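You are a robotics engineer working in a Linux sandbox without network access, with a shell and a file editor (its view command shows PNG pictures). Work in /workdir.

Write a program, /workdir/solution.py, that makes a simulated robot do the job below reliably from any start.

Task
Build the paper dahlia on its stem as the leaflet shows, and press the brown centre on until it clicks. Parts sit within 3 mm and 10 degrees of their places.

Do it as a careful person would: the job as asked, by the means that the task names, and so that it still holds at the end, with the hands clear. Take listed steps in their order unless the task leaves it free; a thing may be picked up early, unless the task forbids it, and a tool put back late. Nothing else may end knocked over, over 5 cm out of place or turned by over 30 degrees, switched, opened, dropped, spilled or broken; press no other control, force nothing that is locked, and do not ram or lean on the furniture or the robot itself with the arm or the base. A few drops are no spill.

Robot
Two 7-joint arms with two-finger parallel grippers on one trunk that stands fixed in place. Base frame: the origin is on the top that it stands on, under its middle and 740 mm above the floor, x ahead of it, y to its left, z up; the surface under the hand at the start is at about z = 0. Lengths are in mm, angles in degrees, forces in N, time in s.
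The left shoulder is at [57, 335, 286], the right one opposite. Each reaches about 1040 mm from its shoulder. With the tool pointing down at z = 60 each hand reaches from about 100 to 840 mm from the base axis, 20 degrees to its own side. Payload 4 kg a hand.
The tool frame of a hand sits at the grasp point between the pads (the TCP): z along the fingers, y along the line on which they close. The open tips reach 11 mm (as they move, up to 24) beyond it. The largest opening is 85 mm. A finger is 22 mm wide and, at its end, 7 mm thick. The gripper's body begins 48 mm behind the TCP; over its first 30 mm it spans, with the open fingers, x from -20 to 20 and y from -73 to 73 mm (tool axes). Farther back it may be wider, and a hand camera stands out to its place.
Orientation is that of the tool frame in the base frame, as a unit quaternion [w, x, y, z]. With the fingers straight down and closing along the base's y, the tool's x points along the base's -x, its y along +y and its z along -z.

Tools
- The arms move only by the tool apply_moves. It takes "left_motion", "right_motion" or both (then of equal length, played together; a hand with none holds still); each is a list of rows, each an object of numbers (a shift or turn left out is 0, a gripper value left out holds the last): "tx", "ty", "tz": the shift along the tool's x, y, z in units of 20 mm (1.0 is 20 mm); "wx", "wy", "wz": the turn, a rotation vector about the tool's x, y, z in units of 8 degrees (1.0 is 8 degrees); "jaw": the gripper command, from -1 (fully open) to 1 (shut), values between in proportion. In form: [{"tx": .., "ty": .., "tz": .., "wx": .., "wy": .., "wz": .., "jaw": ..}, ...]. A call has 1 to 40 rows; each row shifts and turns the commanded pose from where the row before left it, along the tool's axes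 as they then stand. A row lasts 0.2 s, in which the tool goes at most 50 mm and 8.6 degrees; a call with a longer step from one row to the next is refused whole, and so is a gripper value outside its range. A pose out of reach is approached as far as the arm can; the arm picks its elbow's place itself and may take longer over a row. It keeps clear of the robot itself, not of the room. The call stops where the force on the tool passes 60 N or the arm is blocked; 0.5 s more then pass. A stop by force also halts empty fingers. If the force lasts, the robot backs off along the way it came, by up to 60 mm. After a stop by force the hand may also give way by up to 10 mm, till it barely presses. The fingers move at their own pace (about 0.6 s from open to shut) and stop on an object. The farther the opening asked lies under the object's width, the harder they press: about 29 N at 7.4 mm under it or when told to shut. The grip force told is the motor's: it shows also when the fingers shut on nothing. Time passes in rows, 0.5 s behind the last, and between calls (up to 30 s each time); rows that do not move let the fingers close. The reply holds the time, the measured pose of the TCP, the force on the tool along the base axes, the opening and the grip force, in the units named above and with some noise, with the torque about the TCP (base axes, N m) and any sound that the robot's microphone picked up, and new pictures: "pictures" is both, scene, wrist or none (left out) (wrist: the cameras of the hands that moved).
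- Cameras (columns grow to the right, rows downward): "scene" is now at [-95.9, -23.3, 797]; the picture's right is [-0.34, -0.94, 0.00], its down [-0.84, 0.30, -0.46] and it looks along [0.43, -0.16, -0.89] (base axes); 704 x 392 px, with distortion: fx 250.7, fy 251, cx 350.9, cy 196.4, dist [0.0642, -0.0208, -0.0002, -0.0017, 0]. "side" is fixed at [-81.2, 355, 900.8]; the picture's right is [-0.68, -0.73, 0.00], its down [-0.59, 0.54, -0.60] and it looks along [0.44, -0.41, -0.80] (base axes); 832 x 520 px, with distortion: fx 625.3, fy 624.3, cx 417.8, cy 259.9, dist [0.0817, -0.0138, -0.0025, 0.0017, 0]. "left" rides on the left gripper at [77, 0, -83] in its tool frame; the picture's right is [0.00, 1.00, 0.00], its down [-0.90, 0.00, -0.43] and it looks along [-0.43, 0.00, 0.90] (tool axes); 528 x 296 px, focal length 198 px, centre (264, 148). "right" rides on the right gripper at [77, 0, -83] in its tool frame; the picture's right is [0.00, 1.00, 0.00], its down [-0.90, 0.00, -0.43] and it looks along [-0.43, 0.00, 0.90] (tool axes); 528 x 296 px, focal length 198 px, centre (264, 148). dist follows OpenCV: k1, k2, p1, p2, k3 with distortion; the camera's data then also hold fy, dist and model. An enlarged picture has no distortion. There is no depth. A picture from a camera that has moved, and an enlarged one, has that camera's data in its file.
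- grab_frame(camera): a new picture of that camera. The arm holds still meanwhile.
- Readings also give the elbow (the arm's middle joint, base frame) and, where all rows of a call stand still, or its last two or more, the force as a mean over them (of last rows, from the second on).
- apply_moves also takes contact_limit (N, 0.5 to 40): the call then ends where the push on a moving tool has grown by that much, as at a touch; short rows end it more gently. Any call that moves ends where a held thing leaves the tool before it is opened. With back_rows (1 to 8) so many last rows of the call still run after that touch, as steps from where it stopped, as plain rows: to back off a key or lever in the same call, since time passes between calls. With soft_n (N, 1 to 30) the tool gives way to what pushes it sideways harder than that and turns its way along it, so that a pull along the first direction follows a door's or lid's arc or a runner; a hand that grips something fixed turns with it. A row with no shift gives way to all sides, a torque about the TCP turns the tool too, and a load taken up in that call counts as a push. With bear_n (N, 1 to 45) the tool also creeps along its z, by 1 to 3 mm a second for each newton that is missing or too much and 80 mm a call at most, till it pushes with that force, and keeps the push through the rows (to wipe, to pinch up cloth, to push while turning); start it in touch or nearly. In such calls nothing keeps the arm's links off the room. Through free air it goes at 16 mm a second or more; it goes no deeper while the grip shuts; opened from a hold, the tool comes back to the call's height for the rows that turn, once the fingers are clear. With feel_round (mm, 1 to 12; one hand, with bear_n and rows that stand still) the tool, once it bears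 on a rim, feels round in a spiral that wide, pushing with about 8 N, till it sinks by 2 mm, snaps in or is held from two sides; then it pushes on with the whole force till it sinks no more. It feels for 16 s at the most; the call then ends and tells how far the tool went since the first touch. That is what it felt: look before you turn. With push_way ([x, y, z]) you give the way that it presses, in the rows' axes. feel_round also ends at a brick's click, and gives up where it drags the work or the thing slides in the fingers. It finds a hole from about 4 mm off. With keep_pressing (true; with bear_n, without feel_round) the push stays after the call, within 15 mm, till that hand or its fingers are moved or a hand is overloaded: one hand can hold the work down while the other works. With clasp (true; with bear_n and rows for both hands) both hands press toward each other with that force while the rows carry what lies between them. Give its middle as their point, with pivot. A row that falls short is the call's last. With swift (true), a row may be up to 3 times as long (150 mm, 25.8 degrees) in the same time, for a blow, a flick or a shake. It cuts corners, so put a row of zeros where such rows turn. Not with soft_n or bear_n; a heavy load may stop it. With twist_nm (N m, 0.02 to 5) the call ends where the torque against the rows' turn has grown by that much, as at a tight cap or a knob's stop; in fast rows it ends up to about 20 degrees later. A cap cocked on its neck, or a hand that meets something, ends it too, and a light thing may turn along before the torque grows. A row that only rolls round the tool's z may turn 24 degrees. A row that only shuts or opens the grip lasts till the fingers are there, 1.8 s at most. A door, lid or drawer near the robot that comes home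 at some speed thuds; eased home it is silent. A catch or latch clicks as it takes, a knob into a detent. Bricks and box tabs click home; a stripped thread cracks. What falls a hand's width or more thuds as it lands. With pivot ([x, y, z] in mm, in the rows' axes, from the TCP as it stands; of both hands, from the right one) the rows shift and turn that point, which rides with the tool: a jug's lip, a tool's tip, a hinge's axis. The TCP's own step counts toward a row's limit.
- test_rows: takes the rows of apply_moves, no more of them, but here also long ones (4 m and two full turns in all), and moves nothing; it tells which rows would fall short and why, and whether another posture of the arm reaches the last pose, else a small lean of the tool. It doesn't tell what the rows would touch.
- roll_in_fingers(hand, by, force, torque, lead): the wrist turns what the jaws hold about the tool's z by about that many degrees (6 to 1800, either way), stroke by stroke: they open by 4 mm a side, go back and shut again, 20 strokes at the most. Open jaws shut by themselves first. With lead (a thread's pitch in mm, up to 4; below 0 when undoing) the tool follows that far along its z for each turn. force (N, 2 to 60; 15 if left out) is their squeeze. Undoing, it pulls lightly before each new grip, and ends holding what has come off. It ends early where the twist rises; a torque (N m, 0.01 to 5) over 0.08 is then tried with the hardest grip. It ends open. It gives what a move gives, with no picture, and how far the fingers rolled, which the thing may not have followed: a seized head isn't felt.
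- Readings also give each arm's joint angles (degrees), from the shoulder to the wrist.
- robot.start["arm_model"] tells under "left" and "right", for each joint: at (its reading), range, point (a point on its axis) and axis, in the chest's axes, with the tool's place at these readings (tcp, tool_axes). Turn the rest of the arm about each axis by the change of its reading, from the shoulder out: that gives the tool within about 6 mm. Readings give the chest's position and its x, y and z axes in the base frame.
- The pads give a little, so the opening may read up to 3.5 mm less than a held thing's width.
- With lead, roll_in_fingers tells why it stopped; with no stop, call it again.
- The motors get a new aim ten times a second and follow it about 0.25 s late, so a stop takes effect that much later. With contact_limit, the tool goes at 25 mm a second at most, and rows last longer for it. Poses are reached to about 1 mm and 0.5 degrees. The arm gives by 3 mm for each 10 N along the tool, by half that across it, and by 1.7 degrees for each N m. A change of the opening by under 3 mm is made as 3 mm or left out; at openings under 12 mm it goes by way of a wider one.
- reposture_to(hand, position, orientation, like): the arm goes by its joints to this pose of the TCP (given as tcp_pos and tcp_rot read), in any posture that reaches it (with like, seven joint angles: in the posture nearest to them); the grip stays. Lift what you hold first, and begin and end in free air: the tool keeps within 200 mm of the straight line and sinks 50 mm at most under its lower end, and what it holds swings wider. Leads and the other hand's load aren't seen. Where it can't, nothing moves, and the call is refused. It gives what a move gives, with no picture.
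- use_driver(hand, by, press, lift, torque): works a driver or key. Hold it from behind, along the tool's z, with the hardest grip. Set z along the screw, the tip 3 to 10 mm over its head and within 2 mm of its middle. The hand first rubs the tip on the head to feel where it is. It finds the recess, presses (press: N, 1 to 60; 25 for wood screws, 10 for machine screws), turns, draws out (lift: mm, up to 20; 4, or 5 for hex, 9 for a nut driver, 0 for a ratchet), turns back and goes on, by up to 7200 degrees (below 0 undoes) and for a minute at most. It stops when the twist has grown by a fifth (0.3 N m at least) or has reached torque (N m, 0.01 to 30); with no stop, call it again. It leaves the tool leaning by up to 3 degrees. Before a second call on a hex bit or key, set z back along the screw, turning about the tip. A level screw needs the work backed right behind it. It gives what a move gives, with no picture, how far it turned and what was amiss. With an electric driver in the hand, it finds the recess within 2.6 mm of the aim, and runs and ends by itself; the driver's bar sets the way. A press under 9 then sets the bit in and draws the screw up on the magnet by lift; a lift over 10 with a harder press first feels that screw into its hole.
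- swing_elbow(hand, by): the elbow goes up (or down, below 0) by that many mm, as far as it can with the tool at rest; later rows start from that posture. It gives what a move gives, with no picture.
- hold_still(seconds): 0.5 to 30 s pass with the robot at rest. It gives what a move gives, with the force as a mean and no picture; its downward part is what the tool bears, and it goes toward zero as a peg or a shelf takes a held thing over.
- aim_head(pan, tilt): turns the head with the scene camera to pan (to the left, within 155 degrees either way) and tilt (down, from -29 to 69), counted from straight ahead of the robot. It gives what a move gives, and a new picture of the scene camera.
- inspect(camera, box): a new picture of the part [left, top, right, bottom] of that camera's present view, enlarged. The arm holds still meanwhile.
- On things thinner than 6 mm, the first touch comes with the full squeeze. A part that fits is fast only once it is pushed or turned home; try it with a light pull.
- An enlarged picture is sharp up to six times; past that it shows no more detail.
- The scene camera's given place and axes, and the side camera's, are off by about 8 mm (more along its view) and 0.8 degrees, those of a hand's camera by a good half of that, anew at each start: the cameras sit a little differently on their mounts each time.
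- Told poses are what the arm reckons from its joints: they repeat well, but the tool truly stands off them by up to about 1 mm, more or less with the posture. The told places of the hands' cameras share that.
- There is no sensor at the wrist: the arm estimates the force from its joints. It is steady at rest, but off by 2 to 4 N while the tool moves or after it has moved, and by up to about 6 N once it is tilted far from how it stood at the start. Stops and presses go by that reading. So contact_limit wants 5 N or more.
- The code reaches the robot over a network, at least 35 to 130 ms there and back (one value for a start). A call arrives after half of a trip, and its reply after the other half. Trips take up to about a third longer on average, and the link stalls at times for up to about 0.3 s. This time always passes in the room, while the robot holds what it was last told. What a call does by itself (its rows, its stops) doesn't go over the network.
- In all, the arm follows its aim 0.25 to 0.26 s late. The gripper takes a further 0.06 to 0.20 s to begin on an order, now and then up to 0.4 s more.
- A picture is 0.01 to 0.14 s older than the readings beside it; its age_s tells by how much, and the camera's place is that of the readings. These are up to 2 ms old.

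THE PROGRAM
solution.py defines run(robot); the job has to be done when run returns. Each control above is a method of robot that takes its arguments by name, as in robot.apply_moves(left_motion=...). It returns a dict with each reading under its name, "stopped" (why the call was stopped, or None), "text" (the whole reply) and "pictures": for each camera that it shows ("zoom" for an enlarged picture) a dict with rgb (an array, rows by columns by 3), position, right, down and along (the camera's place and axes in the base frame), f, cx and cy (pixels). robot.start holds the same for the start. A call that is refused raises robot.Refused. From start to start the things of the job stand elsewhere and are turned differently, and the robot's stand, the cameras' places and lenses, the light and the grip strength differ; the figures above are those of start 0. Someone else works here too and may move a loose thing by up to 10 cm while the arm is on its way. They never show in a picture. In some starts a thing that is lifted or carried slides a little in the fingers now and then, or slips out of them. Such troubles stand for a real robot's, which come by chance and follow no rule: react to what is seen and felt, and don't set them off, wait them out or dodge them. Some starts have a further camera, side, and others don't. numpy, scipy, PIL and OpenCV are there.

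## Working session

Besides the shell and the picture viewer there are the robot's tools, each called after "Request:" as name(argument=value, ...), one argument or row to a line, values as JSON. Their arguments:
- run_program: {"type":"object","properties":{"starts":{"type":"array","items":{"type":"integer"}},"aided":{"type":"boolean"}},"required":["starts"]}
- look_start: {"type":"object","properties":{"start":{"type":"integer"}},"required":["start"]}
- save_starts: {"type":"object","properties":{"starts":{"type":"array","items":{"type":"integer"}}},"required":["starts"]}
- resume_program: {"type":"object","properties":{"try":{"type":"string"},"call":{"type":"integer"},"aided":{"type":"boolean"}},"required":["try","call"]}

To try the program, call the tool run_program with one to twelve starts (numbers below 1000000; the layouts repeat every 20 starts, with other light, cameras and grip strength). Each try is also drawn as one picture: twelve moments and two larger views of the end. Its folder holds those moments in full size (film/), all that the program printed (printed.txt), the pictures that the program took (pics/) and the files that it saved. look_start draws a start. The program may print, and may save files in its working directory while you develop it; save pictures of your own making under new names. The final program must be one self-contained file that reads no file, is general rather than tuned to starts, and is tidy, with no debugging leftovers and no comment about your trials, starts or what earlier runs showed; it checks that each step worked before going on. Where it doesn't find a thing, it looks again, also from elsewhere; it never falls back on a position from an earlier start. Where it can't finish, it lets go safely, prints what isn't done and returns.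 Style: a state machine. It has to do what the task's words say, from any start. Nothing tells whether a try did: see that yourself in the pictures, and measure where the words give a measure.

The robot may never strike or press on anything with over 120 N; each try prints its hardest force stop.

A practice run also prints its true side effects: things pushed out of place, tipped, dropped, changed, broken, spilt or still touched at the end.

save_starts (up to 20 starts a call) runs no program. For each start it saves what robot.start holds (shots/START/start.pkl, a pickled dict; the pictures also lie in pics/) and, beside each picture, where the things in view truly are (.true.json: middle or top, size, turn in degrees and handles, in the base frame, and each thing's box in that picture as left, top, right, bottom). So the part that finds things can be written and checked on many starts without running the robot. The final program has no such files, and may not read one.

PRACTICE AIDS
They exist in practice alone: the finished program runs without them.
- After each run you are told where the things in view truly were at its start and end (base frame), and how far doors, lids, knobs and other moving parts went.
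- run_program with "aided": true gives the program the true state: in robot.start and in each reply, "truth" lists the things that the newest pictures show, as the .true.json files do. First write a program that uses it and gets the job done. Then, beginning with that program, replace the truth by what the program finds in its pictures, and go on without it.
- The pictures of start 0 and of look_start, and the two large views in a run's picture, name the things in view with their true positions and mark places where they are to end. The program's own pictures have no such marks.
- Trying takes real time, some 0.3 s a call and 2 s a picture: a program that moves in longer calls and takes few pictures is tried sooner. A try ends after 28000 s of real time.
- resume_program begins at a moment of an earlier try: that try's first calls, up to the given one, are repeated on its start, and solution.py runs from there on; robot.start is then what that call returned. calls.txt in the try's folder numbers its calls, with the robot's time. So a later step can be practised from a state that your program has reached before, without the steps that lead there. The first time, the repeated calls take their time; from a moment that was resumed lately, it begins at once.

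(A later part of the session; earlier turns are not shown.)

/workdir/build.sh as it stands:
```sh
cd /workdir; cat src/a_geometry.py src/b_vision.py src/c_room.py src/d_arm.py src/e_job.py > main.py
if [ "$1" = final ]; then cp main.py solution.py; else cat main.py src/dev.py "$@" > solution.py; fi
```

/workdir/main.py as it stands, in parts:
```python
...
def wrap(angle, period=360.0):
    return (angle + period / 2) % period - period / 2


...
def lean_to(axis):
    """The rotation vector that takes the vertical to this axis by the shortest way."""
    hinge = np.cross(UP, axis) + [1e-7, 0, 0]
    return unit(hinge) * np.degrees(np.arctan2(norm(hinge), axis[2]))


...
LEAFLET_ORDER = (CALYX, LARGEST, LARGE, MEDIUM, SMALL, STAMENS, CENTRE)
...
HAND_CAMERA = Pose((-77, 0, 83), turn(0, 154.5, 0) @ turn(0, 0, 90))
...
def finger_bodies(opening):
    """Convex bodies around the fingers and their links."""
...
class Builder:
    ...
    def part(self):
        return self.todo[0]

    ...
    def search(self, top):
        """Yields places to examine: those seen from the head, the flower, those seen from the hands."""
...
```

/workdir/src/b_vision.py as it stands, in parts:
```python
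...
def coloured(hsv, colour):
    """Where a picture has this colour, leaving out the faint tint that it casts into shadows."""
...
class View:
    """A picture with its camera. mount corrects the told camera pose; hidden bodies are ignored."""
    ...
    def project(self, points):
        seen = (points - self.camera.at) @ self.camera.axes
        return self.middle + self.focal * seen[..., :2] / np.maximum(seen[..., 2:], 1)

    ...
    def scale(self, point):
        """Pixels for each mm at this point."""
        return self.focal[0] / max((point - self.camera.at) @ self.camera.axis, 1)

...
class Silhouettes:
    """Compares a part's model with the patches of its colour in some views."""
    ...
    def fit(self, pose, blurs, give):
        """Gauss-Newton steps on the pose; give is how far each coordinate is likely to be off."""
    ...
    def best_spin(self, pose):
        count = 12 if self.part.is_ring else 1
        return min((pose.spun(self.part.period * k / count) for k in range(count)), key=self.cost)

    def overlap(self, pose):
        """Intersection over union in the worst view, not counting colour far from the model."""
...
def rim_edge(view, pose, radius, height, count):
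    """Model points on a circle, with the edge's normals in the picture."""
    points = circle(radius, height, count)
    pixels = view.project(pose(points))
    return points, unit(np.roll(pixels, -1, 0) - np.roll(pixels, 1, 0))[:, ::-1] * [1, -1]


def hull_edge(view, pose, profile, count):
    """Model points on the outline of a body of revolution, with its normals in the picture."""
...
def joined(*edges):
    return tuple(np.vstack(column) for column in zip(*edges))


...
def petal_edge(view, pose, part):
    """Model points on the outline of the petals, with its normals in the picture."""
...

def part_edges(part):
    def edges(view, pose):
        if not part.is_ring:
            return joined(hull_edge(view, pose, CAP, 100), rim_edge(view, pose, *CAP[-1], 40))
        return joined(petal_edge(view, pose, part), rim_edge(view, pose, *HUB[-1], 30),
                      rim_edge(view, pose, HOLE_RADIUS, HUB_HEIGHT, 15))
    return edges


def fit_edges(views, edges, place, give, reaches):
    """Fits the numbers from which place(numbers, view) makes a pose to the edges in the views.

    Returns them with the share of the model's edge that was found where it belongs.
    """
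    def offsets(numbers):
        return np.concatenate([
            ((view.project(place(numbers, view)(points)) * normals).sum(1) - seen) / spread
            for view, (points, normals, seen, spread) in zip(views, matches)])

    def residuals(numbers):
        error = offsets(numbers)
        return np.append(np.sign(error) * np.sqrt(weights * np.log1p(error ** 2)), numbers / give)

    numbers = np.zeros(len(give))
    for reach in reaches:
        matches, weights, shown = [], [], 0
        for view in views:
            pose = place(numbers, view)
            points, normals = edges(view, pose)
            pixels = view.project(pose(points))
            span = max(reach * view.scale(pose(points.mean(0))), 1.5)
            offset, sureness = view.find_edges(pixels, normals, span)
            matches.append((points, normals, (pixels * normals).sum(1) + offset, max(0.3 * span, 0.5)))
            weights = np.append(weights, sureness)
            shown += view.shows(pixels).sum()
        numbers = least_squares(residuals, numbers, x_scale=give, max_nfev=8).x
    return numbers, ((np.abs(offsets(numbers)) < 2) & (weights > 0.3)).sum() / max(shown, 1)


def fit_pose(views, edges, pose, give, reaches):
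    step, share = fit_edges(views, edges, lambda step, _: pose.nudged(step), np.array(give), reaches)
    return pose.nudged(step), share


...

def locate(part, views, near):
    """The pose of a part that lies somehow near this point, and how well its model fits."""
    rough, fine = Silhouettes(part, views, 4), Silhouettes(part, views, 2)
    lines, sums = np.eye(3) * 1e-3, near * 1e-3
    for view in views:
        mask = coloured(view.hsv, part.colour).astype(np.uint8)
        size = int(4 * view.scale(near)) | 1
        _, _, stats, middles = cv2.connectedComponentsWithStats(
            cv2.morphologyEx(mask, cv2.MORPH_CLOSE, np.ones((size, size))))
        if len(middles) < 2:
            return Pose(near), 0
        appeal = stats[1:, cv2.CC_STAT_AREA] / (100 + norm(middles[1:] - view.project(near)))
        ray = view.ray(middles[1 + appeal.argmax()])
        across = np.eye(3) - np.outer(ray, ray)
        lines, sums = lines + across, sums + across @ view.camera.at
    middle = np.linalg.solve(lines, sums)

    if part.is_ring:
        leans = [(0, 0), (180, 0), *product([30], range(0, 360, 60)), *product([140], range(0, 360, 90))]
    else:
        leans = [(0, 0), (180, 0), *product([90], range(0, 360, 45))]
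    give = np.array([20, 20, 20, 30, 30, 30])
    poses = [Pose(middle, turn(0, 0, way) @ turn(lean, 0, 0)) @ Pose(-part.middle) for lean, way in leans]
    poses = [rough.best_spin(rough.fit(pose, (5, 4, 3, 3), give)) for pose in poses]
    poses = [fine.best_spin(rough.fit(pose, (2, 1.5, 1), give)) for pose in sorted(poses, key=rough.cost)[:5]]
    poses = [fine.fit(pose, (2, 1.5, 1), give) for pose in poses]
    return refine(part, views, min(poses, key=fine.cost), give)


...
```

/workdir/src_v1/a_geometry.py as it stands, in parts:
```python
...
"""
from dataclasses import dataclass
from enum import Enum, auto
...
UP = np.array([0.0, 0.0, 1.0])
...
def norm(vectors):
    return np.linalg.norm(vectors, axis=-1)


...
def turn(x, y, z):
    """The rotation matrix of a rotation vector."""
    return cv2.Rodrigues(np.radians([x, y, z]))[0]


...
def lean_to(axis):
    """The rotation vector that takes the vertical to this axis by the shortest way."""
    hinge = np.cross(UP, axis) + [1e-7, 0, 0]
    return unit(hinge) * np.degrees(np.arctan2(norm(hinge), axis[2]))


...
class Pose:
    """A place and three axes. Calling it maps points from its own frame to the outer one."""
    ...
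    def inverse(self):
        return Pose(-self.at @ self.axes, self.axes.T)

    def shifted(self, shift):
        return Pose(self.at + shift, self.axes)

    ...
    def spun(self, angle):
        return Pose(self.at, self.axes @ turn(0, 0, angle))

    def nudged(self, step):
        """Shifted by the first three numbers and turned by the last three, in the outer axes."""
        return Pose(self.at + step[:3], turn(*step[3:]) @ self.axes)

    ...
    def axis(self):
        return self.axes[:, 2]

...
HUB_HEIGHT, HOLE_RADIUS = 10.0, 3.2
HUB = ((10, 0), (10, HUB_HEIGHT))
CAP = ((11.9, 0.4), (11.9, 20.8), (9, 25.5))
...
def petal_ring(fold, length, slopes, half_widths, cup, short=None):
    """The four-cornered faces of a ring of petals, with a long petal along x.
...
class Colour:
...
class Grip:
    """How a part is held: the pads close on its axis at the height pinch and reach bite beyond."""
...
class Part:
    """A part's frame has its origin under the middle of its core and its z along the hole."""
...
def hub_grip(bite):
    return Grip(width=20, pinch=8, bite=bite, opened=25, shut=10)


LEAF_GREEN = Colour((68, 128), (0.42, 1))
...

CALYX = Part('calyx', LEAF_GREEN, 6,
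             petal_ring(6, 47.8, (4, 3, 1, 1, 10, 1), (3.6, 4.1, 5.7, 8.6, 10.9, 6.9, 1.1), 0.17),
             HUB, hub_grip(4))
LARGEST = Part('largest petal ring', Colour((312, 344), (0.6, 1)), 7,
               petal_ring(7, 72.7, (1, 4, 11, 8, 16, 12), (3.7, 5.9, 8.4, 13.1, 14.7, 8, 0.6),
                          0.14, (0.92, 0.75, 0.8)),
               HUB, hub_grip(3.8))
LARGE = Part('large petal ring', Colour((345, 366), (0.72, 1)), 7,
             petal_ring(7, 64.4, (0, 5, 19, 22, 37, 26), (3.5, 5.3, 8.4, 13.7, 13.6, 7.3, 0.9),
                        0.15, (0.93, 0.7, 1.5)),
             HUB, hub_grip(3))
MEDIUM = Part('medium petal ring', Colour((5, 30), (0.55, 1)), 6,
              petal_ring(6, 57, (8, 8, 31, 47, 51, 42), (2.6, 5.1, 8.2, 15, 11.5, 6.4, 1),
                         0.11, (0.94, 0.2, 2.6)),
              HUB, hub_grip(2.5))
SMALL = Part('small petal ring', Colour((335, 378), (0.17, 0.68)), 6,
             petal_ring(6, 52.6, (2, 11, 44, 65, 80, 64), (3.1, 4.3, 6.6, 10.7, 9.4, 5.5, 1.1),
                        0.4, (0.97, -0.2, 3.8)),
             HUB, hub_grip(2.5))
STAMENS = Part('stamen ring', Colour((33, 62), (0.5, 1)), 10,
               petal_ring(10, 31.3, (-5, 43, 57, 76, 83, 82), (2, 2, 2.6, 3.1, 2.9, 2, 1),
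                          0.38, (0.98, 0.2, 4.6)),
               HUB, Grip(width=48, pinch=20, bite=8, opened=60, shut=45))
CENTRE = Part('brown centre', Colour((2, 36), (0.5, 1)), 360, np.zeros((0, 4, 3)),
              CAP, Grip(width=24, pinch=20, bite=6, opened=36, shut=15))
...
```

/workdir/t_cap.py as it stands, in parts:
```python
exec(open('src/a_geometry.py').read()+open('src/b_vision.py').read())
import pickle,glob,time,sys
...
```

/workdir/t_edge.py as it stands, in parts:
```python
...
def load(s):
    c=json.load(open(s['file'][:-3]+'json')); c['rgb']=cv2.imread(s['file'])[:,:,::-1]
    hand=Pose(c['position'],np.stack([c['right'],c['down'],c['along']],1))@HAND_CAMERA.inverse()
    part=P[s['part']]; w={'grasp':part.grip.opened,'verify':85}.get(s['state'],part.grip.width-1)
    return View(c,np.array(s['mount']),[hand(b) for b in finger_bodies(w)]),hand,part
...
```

```bash
cd /workdir; python3 - <<'EOF'
import re
p='src/a_geometry.py'; s=open(p).read()
a=s.index("CALYX = Part("); b=s.index("CENTRE = Part(")
s=s[:a]+'''CALYX = Part('calyx', LEAF_GREEN, 6,
             petal_ring(6, 46.4, (10, 5, 3, 2, 5, 2), (2.1, 3.5, 4.9, 7.3, 10.5, 7.2, 1.7), 0.09),
             HUB, hub_grip(4))
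LARGEST = Part('largest petal ring', Colour((312, 344), (0.6, 1)), 7,
               petal_ring(7, 73.8, (1, 5, 9, 12, 13, 9), (3.7, 5.9, 8.4, 13.1, 13.4, 7.8, 0.5),
                          0.13, (0.92, 0.7, 0.8)),
               HUB, hub_grip(4))
LARGE = Part('large petal ring', Colour((345, 366), (0.72, 1)), 7,
             petal_ring(7, 62.5, (-2, 8, 19, 28, 33, 27), (3.5, 5.3, 8.4, 13.7, 13.9, 8.4, 2.3),
                        0.1, (0.924, 0.5, 1.8)),
             HUB, hub_grip(3.7))
MEDIUM = Part('medium petal ring', Colour((5, 30), (0.55, 1)), 6,
              petal_ring(6, 57.3, (2, 15, 31, 46, 52, 44), (2.6, 5.1, 8.2, 12.2, 11.5, 6.3, 1),
                         0.14, (0.933, 0.6, 2.6)),
              HUB, hub_grip(3.3))
SMALL = Part('small petal ring', Colour((335, 378), (0.17, 0.68)), 6,
             petal_ring(6, 49.5, (0, 9, 40, 60, 72, 69), (2.7, 3.5, 5.7, 8.9, 9.6, 6.6, 2),
                        0.38, (0.96, -0.1, 3.9)),
             HUB, hub_grip(3))
STAMENS = Part('stamen ring', Colour((30, 62), (0.5, 1)), 10,
               petal_ring(10, 29.1, (-4, 38, 59, 70, 80, 83), (2.4, 1.5, 2.3, 2.9, 2.9, 2.3, 1.4),
                          0.39, (0.951, 0.6, 3.8)),
               HUB, Grip(width=48, pinch=20, bite=8, opened=60, shut=45))
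'''+s[b:]
s=s.replace('''    hinge = np.cross(UP, axis) + [1e-7, 0, 0]
''','''    hinge = np.array([1e-7 - axis[1], axis[0], 0])
''')
s=s.replace('''    def nudged(self, step):''','''    def turned(self, vector, pivot):
        """Turned by a rotation vector about a point, both in the outer frame."""
        return Pose(pivot, turn(*vector)) @ self.shifted(-pivot)

    def nudged(self, step):''')
s=s.replace("from dataclasses import","import heapq\nfrom dataclasses import")
open(p,'w').write(s)

p='src/b_vision.py'; s=open(p).read()
a=s.index("def part_edges"); b=s.index("def fit_edges")
s=s[:a]+'''def part_edges(part):
    """A function that gives the part's outline and the rims on the side that the camera sees."""
    def edges(view, pose):
        from_above = pose.inverse()(view.camera.at)[2] > part.middle[2]
        radius, height = part.core[-1 if from_above else 0]
        outline = petal_edge(view, pose, part) if part.is_ring else hull_edge(view, pose, CAP, 100)
        hole = [rim_edge(view, pose, HOLE_RADIUS, height, 20)] if part.is_ring or not from_above else []
        return joined(outline, rim_edge(view, pose, radius, height, 40), *hole)
    return edges


'''+s[b:]
s=s.replace('''        return np.append(np.sign(error) * np.sqrt(weights * np.log1p(error ** 2)), numbers / give)
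''','''        worth = weights * min(1, 50 * len(views) / len(weights))
        return np.append(np.sign(error) * np.sqrt(worth * np.log1p(error ** 2)), numbers / give)
''')
a=s.index("def locate(")
s=s[:a]+'''def match(part, views, guesses, give=(3, 3, 3, 4, 4, 4)):
    """The pose, from any of the guesses, whose edges fit best, and the share of them that does."""
    edges = part_edges(part)
    fits = [fit_pose(views, edges, guess, give, (3, 2, 1.5, 1, 0.6)) for guess in guesses]
    pose, _ = max(fits, key=lambda fit: fit[1] + 0.02 * fit[0].axis[2])
    return fit_pose(views, edges, pose, give, (1, 0.6))


def locate(part, views, near):
    """The pose of a part that lies somehow near this point, and how well its model fits."""
    rough, fine = Silhouettes(part, views, 4), Silhouettes(part, views, 2)
    lines, sums = np.eye(3) * 1e-3, near * 1e-3
    for view in views:
        mask = coloured(view.hsv, part.colour).astype(np.uint8)
        size = int(4 * view.scale(near)) | 1
        _, _, stats, middles = cv2.connectedComponentsWithStats(
            cv2.morphologyEx(mask, cv2.MORPH_CLOSE, np.ones((size, size))))
        if len(middles) < 2:
            return Pose(near), 0
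        appeal = stats[1:, cv2.CC_STAT_AREA] / (100 + norm(middles[1:] - view.project(near)))
        ray = view.ray(middles[1 + appeal.argmax()])
        across = np.eye(3) - np.outer(ray, ray)
        lines, sums = lines + across, sums + across @ view.camera.at
    middle = np.linalg.solve(lines, sums)

    if part.is_ring:
        leans = [(0, 0), (180, 0), *product([30], range(0, 360, 60)), *product([140], range(0, 360, 90))]
    else:
        leans = [(0, 0), (180, 0), *product([90], range(0, 360, 45))]
    give = np.array([20, 20, 20, 30, 30, 30])
    poses = [Pose(middle, turn(0, 0, way) @ turn(lean, 0, 0)) @ Pose(-part.middle) for lean, way in leans]
    poses = [rough.best_spin(rough.fit(pose, (5, 4, 3, 3), give)) for pose in poses]
    poses = [fine.best_spin(rough.fit(pose, (2, 1.5, 1), give)) for pose in sorted(poses, key=rough.cost)[:5]]
    poses = sorted((fine.fit(pose, (2, 1.5, 1), give) for pose in poses), key=fine.cost)[:3]
    poses.append(poses[0] @ Pose(part.middle * (0.7 if part is CALYX else 2), turn(180, 0, 0)))
    pose, share = match(part, views, poses + [pose.spun(part.period / 2) for pose in poses])
    return pose, share * (fine.overlap(pose) > 0.5)
'''
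open(p,'w').write(s)
EOF
cat t_loc.py; cat t_cap.py | head -30; ls runs
```

```text
exec(open('src/a_geometry.py').read()+open('src/b_vision.py').read())
import pickle,glob,time,sys
np.set_printoptions(precision=2,suppress=True,linewidth=170)
P=dict(zip('calyx largest large medium small stamen flower'.split(),LEAFLET_ORDER))
R=sys.argv[1]
for n,part in P.items():
    fs=sorted(glob.glob(f'{R}/obj_{n}_*.pkl')); h=fs[0].split('_')[-2]; D=[pickle.load(open(f,'rb')) for f in fs]
    V=[View(d,np.load(f'{R}/mount_{h}.npy')) for d in D]
    t=[t for t in D[0]['truth'] if t['name'].split()[0]==n][0]; print(n,t['centre'],t['yaw'],t['tilt'])
    for ks in ((0,1),(0,3),(2,3)):
        t0=time.time(); pose,iou=locate(part,[V[k] for k in ks],np.array(t['centre'])+[8,-6,0])
        p2,sh=fit_pose([V[4]],cap_edges if n=='flower' else hub_edges,pose,(2,2,.5,.3,.3,.01),(1.5,1,.5,.3))
        print('  ',ks,pose.at,lean_to(pose.axis),'dyaw %.1f'%wrap(pose.yaw-t['yaw'],part.period),'iou %.3f'%iou,'hub',p2.at-pose.at,'%.2f'%sh,'%.1fs'%(time.time()-t0))
exec(open('src/a_geometry.py').read()+open('src/b_vision.py').read())
import pickle,glob,time,sys
np.set_printoptions(precision=2,suppress=True,linewidth=170)
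for R in ('runs/010_start7','runs/010_start11'):
    part=CENTRE; fs=sorted(glob.glob(f'{R}/obj_flower_*.pkl')); h=fs[0].split('_')[-2]; D=[pickle.load(open(f,'rb')) for f in fs]
    V=[View(d,np.load(f'{R}/mount_{h}.npy')) for d in D]
    t=[t for t in D[0]['truth'] if t['name'].split()[0]=='flower'][0]
    for ks in ((0,1),(0,3),(2,3),(0,4)):
        W=[V[k] for k in ks]; pose,iou=locate(part,W,np.array(t['centre'])+[8,-6,0]); print(ks,pose.at,lean_to(pose.axis),iou)
        for p in (pose,pose@Pose(2*part.middle,turn(180,0,0))):
            p2,sh=fit_pose(W,cap_edges,p,(3,3,3,6,6,6),(2,1.5,1,.5,.3)); print('     ',p2.at,lean_to(p2.axis),sh,Silhouettes(part,W).overlap(p2))
002_start1
003_start0
004_start0
005_start6
006_start6
007_start6
008_start6
009_start6
010_start11
010_start7
011_start26
011_start31
011_start37
011_start38
```

```bash
cd /workdir; sed -i 's/Pose(part.middle \* (0.7 if part is CALYX else 2), turn/Pose(2 * part.middle, turn/' src/b_vision.py; sh build.sh; cat > t_exam.py <<'EOF'
import sys,re,glob,json,time
from main import *
np.set_printoptions(precision=1,suppress=True,linewidth=200)
P={p.name:p for p in LEAFLET_ORDER}
for run in sys.argv[1:]:
    names=sorted(glob.glob(run+'/pics/*_zoom.png'))
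    arr=np.array([cv2.resize(255*(cv2.GaussianBlur(cv2.imread(f).astype(np.float32),(0,0),.8)/255)**.75,(132,74),interpolation=cv2.INTER_AREA) for f in names])
    mounts=[]; n=0
    for line in open(run+'/printed.txt'):
        m=re.match(r'\s+mount (\[.*?\]) stand (\[.*?\])',line)
        if m: mounts.append(eval(m[1]))
        m=re.match(r'\[(\w+)\] (.*?) #(\d+) t=\S+ (\w+)',line)
        if m: state,part=m[1],P[m[2]]
        m=re.match(r'\s+refine d(\d+) at\[(.*?)\] lean\[(.*?)\] yaw (\S+) overlap (\S+)(.*)',line)
        if m and state=='examine':
            n=n+1 if 'last' in dir() and last is part else 0; last=part
            if n>2: continue
            V=[]; at=np.array(list(map(float,m[2].split())))
            for k in (0,1):
                d=cv2.resize(cv2.imread(glob.glob(run+'/d%03d_*'%(int(m[1])+k))[0]).astype(np.float32),(132,74),interpolation=cv2.INTER_AREA)
                f=names[np.minimum(np.abs(arr-d),10).mean((1,2,3)).argmin()]; c=json.load(open(f[:-3]+'json')); c['rgb']=cv2.imread(f)[:,:,::-1]
                hand=Pose(c['position'],np.stack([c['right'],c['down'],c['along']],1))@HAND_CAMERA.inverse()
                V.append(View(c,np.array(mounts[int(at[1]<0)]),[hand(b) for b in finger_bodies(85)]))
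            t=time.time(); p,sh=locate(part,V,at+[5,-6,10]); tr=re.search(r'yaw (\S+)',m[6])
            print(run[-2:],m[1],part.name[:7],p.at,lean_to(p.axis)[:2],'dyaw %.1f share %.2f %.1fs'%(wrap(p.yaw-float(tr[1]),part.period),sh,time.time()-t),m[6])
EOF
(python3 t_exam.py runs/011_start26 runs/011_start31 > a.txt & python3 t_exam.py runs/011_start37 runs/011_start38 > b.txt; wait); cat a.txt b.txt
```

```text
26 001 calyx [ 264.3 -188.1    7.2] [-0.1  0. ] dyaw -0.1 share 1.00 1.1s   TRUE c[265.0, -187.0, 14.0] yaw -172.0 tilt 0 z[9.0, 19.0]
26 049 largest [414.1 157.8   7.3] [-0.3 -0. ] dyaw 0.1 share 0.91 1.4s   TRUE c[415.0, 152.0, 16.0] yaw -90.0 tilt 0 z[9.0, 22.0]
26 069 large p [ 454.9 -207.     8.9] [-0.3 -0.1] dyaw 0.3 share 1.00 1.4s   TRUE c[455.0, -208.0, 20.0] yaw -91.0 tilt 0 z[9.0, 31.0]
26 082 medium  [245.7 321.    8.7] [ 0.1 -0.1] dyaw -0.1 share 1.00 1.4s   TRUE c[246.0, 319.0, 24.0] yaw -18.0 tilt 0 z[9.0, 39.0]
26 096 small p [232.6 117.2   7.1] [ 0.2 -0.1] dyaw -0.2 share 0.98 1.5s   TRUE c[233.0, 115.0, 25.0] yaw -34.0 tilt 0 z[9.0, 41.0]
26 134 stamen  [ 239.4 -317.9    7.1] [-0.5 -0.1] dyaw 0.3 share 0.87 2.0s   TRUE c[240.0, -317.0, 21.0] yaw -132.0 tilt 0 z[9.0, 33.0]
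26 137 stamen  [ 239.6 -317.9    8.8] [-0.2 -0.3] dyaw 0.5 share 0.89 2.4s   TRUE c[240.0, -317.0, 21.0] yaw -132.0 tilt 0 z[9.0, 33.0]
26 140 stamen  [ 239.3 -317.9    6.7] [-0.8  0.2] dyaw 0.2 share 0.88 2.2s   TRUE c[240.0, -317.0, 21.0] yaw -132.0 tilt 0 z[9.0, 33.0]
31 001 calyx [ 247.  -232.9    8.1] [ 0.1 -0.2] dyaw -0.5 share 0.99 1.2s   TRUE c[246.0, -233.0, 14.0] yaw -11.0 tilt 0 z[9.0, 19.0]
31 017 largest [430.7 110.1   8.7] [-0.3 -0.4] dyaw 0.5 share 0.98 1.3s   TRUE c[427.0, 112.0, 16.0] yaw -173.0 tilt 0 z[9.0, 22.0]
31 036 large p [ 455.  -246.9    8.6] [-0.4  0. ] dyaw -0.4 share 1.00 1.4s   TRUE c[452.0, -247.0, 20.0] yaw 180.0 tilt 0 z[9.0, 31.0]
31 058 large p [315.4 -74.4 114.3] [ 0.1 -0. ] dyaw 0.4 share 0.91 1.2s   TRUE c[315.0, -77.0, 125.0] yaw -86.0 tilt 0 z[114.0, 136.0]
31 061 large p [316.  -74.6 113.8] [-0.2 -0.2] dyaw 0.3 share 0.91 1.2s   TRUE c[315.0, -77.0, 125.0] yaw -86.0 tilt 0 z[114.0, 136.0]
37 001 calyx [ 206.8 -183.9    6.8] [ -0.4 -14.1] dyaw 0.5 share 1.00 1.1s   TRUE c[205.0, -184.0, 13.0] yaw -17.0 tilt 14 z[-8.0, 34.0]
37 022 largest [413.2 153.7   8.1] [-0.   0.1] dyaw -0.0 share 0.97 1.4s   TRUE c[415.0, 152.0, 16.0] yaw -90.0 tilt 0 z[9.0, 22.0]
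37 025 largest [436.2  66.3   7.9] [-0.2  0.1] dyaw -0.2 share 0.95 1.4s   TRUE c[438.0, 65.0, 16.0] yaw -90.0 tilt 0 z[9.0, 22.0]
37 042 large p [ 422.8 -234.7    8.1] [-0.4  0. ] dyaw 0.0 share 1.00 1.4s   TRUE c[422.0, -237.0, 20.0] yaw -90.0 tilt 0 z[9.0, 31.0]
37 055 medium  [256.9 336.8   7.9] [-0.4  0.3] dyaw -0.0 share 1.00 1.4s   TRUE c[259.0, 338.0, 24.0] yaw -61.0 tilt 0 z[9.0, 39.0]
37 079 small p [223.9 160.1   7. ] [ 0.4 -0.3] dyaw 0.2 share 0.75 1.5s   TRUE c[226.0, 161.0, 25.0] yaw -142.0 tilt 0 z[9.0, 41.0]
37 098 small p [ 296.1 -218.2    7.2] [-0.5 -0.2] dyaw -0.2 share 0.97 1.4s   TRUE c[296.0, -219.0, 25.0] yaw 157.0 tilt 0 z[9.0, 41.0]
37 105 small p [ 298.6 -183.7    7.2] [-0.5 -0.3] dyaw -0.1 share 0.97 1.6s   TRUE c[298.0, -184.0, 25.0] yaw 158.0 tilt 0 z[9.0, 41.0]
37 122 stamen  [ 209.4 -317.4    7. ] [  0.2 -37.6] dyaw -3.6 share 0.80 2.0s   TRUE c[201.0, -318.0, 18.0] yaw -105.0 tilt 38 z[-10.0, 45.0]
37 130 stamen  [ 262.2 -271.8    6.9] [ 0.3 -0. ] dyaw 0.1 share 0.89 2.1s   TRUE c[262.0, -272.0, 21.0] yaw -125.0 tilt 0 z[9.0, 33.0]
37 150 brown c [454.9 296.4   7.1] [-0.5  0.1] dyaw 0.2 share 0.99 0.7s   TRUE c[457.0, 299.0, 23.0] yaw -78.0 tilt 0 z[9.0, 36.0]
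38 001 calyx [ 191.9 -153.3    8.2] [-0.  -0.2] dyaw -0.0 share 1.00 1.3s   TRUE c[191.0, -152.0, 14.0] yaw 28.0 tilt 0 z[9.0, 19.0]
38 003 calyx [ 191.9 -153.4    7.8] [-0.1 -0.3] dyaw -0.0 share 1.00 1.2s   TRUE c[191.0, -152.0, 14.0] yaw 28.0 tilt 0 z[9.0, 19.0]
38 005 calyx [ 192.  -153.4    7.6] [-0.2 -0.3] dyaw -0.0 share 0.99 1.2s   TRUE c[191.0, -152.0, 14.0] yaw 28.0 tilt 0 z[9.0, 19.0]
38 038 largest [363.9 205.8   8.8] [-0.1 -0.1] dyaw 0.1 share 0.98 1.2s   TRUE c[365.0, 202.0, 16.0] yaw -90.0 tilt 0 z[9.0, 22.0]
38 042 largest [363.7 205.9   8.5] [-0.2 -0.1] dyaw 0.3 share 0.96 1.2s   TRUE c[365.0, 202.0, 16.0] yaw -86.0 tilt 0 z[9.0, 22.0]
38 058 large p [ 392.1 -159.4    8.2] [-0.3 -0.1] dyaw -0.4 share 1.00 1.1s   TRUE c[390.0, -156.0, 20.0] yaw 108.0 tilt 0 z[9.0, 31.0]
38 071 medium  [230.6 393.2   8.5] [-0.4  0.2] dyaw 0.5 share 1.00 1.1s   TRUE c[232.0, 393.0, 24.0] yaw 71.0 tilt 0 z[9.0, 39.0]
38 084 small p [202.5 197.9   8.1] [ 0.3 -0.1] dyaw 0.0 share 0.96 1.2s   TRUE c[204.0, 197.0, 25.0] yaw -170.0 tilt 0 z[9.0, 41.0]
38 101 stamen  [ 165.5 -284.3    8.2] [-0.5 -0.5] dyaw 0.1 share 0.90 1.7s   TRUE c[165.0, -283.0, 21.0] yaw 33.0 tilt 0 z[9.0, 33.0]
38 104 stamen  [ 165.4 -284.2    8.4] [-0.3 -0.5] dyaw 0.2 share 0.92 1.7s   TRUE c[165.0, -283.0, 21.0] yaw 33.0 tilt 0 z[9.0, 33.0]
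38 107 stamen  [ 165.5 -284.3    8.4] [-0.2 -0.4] dyaw 0.2 share 0.92 1.7s   TRUE c[165.0, -283.0, 21.0] yaw 33.0 tilt 0 z[9.0, 33.0]
```

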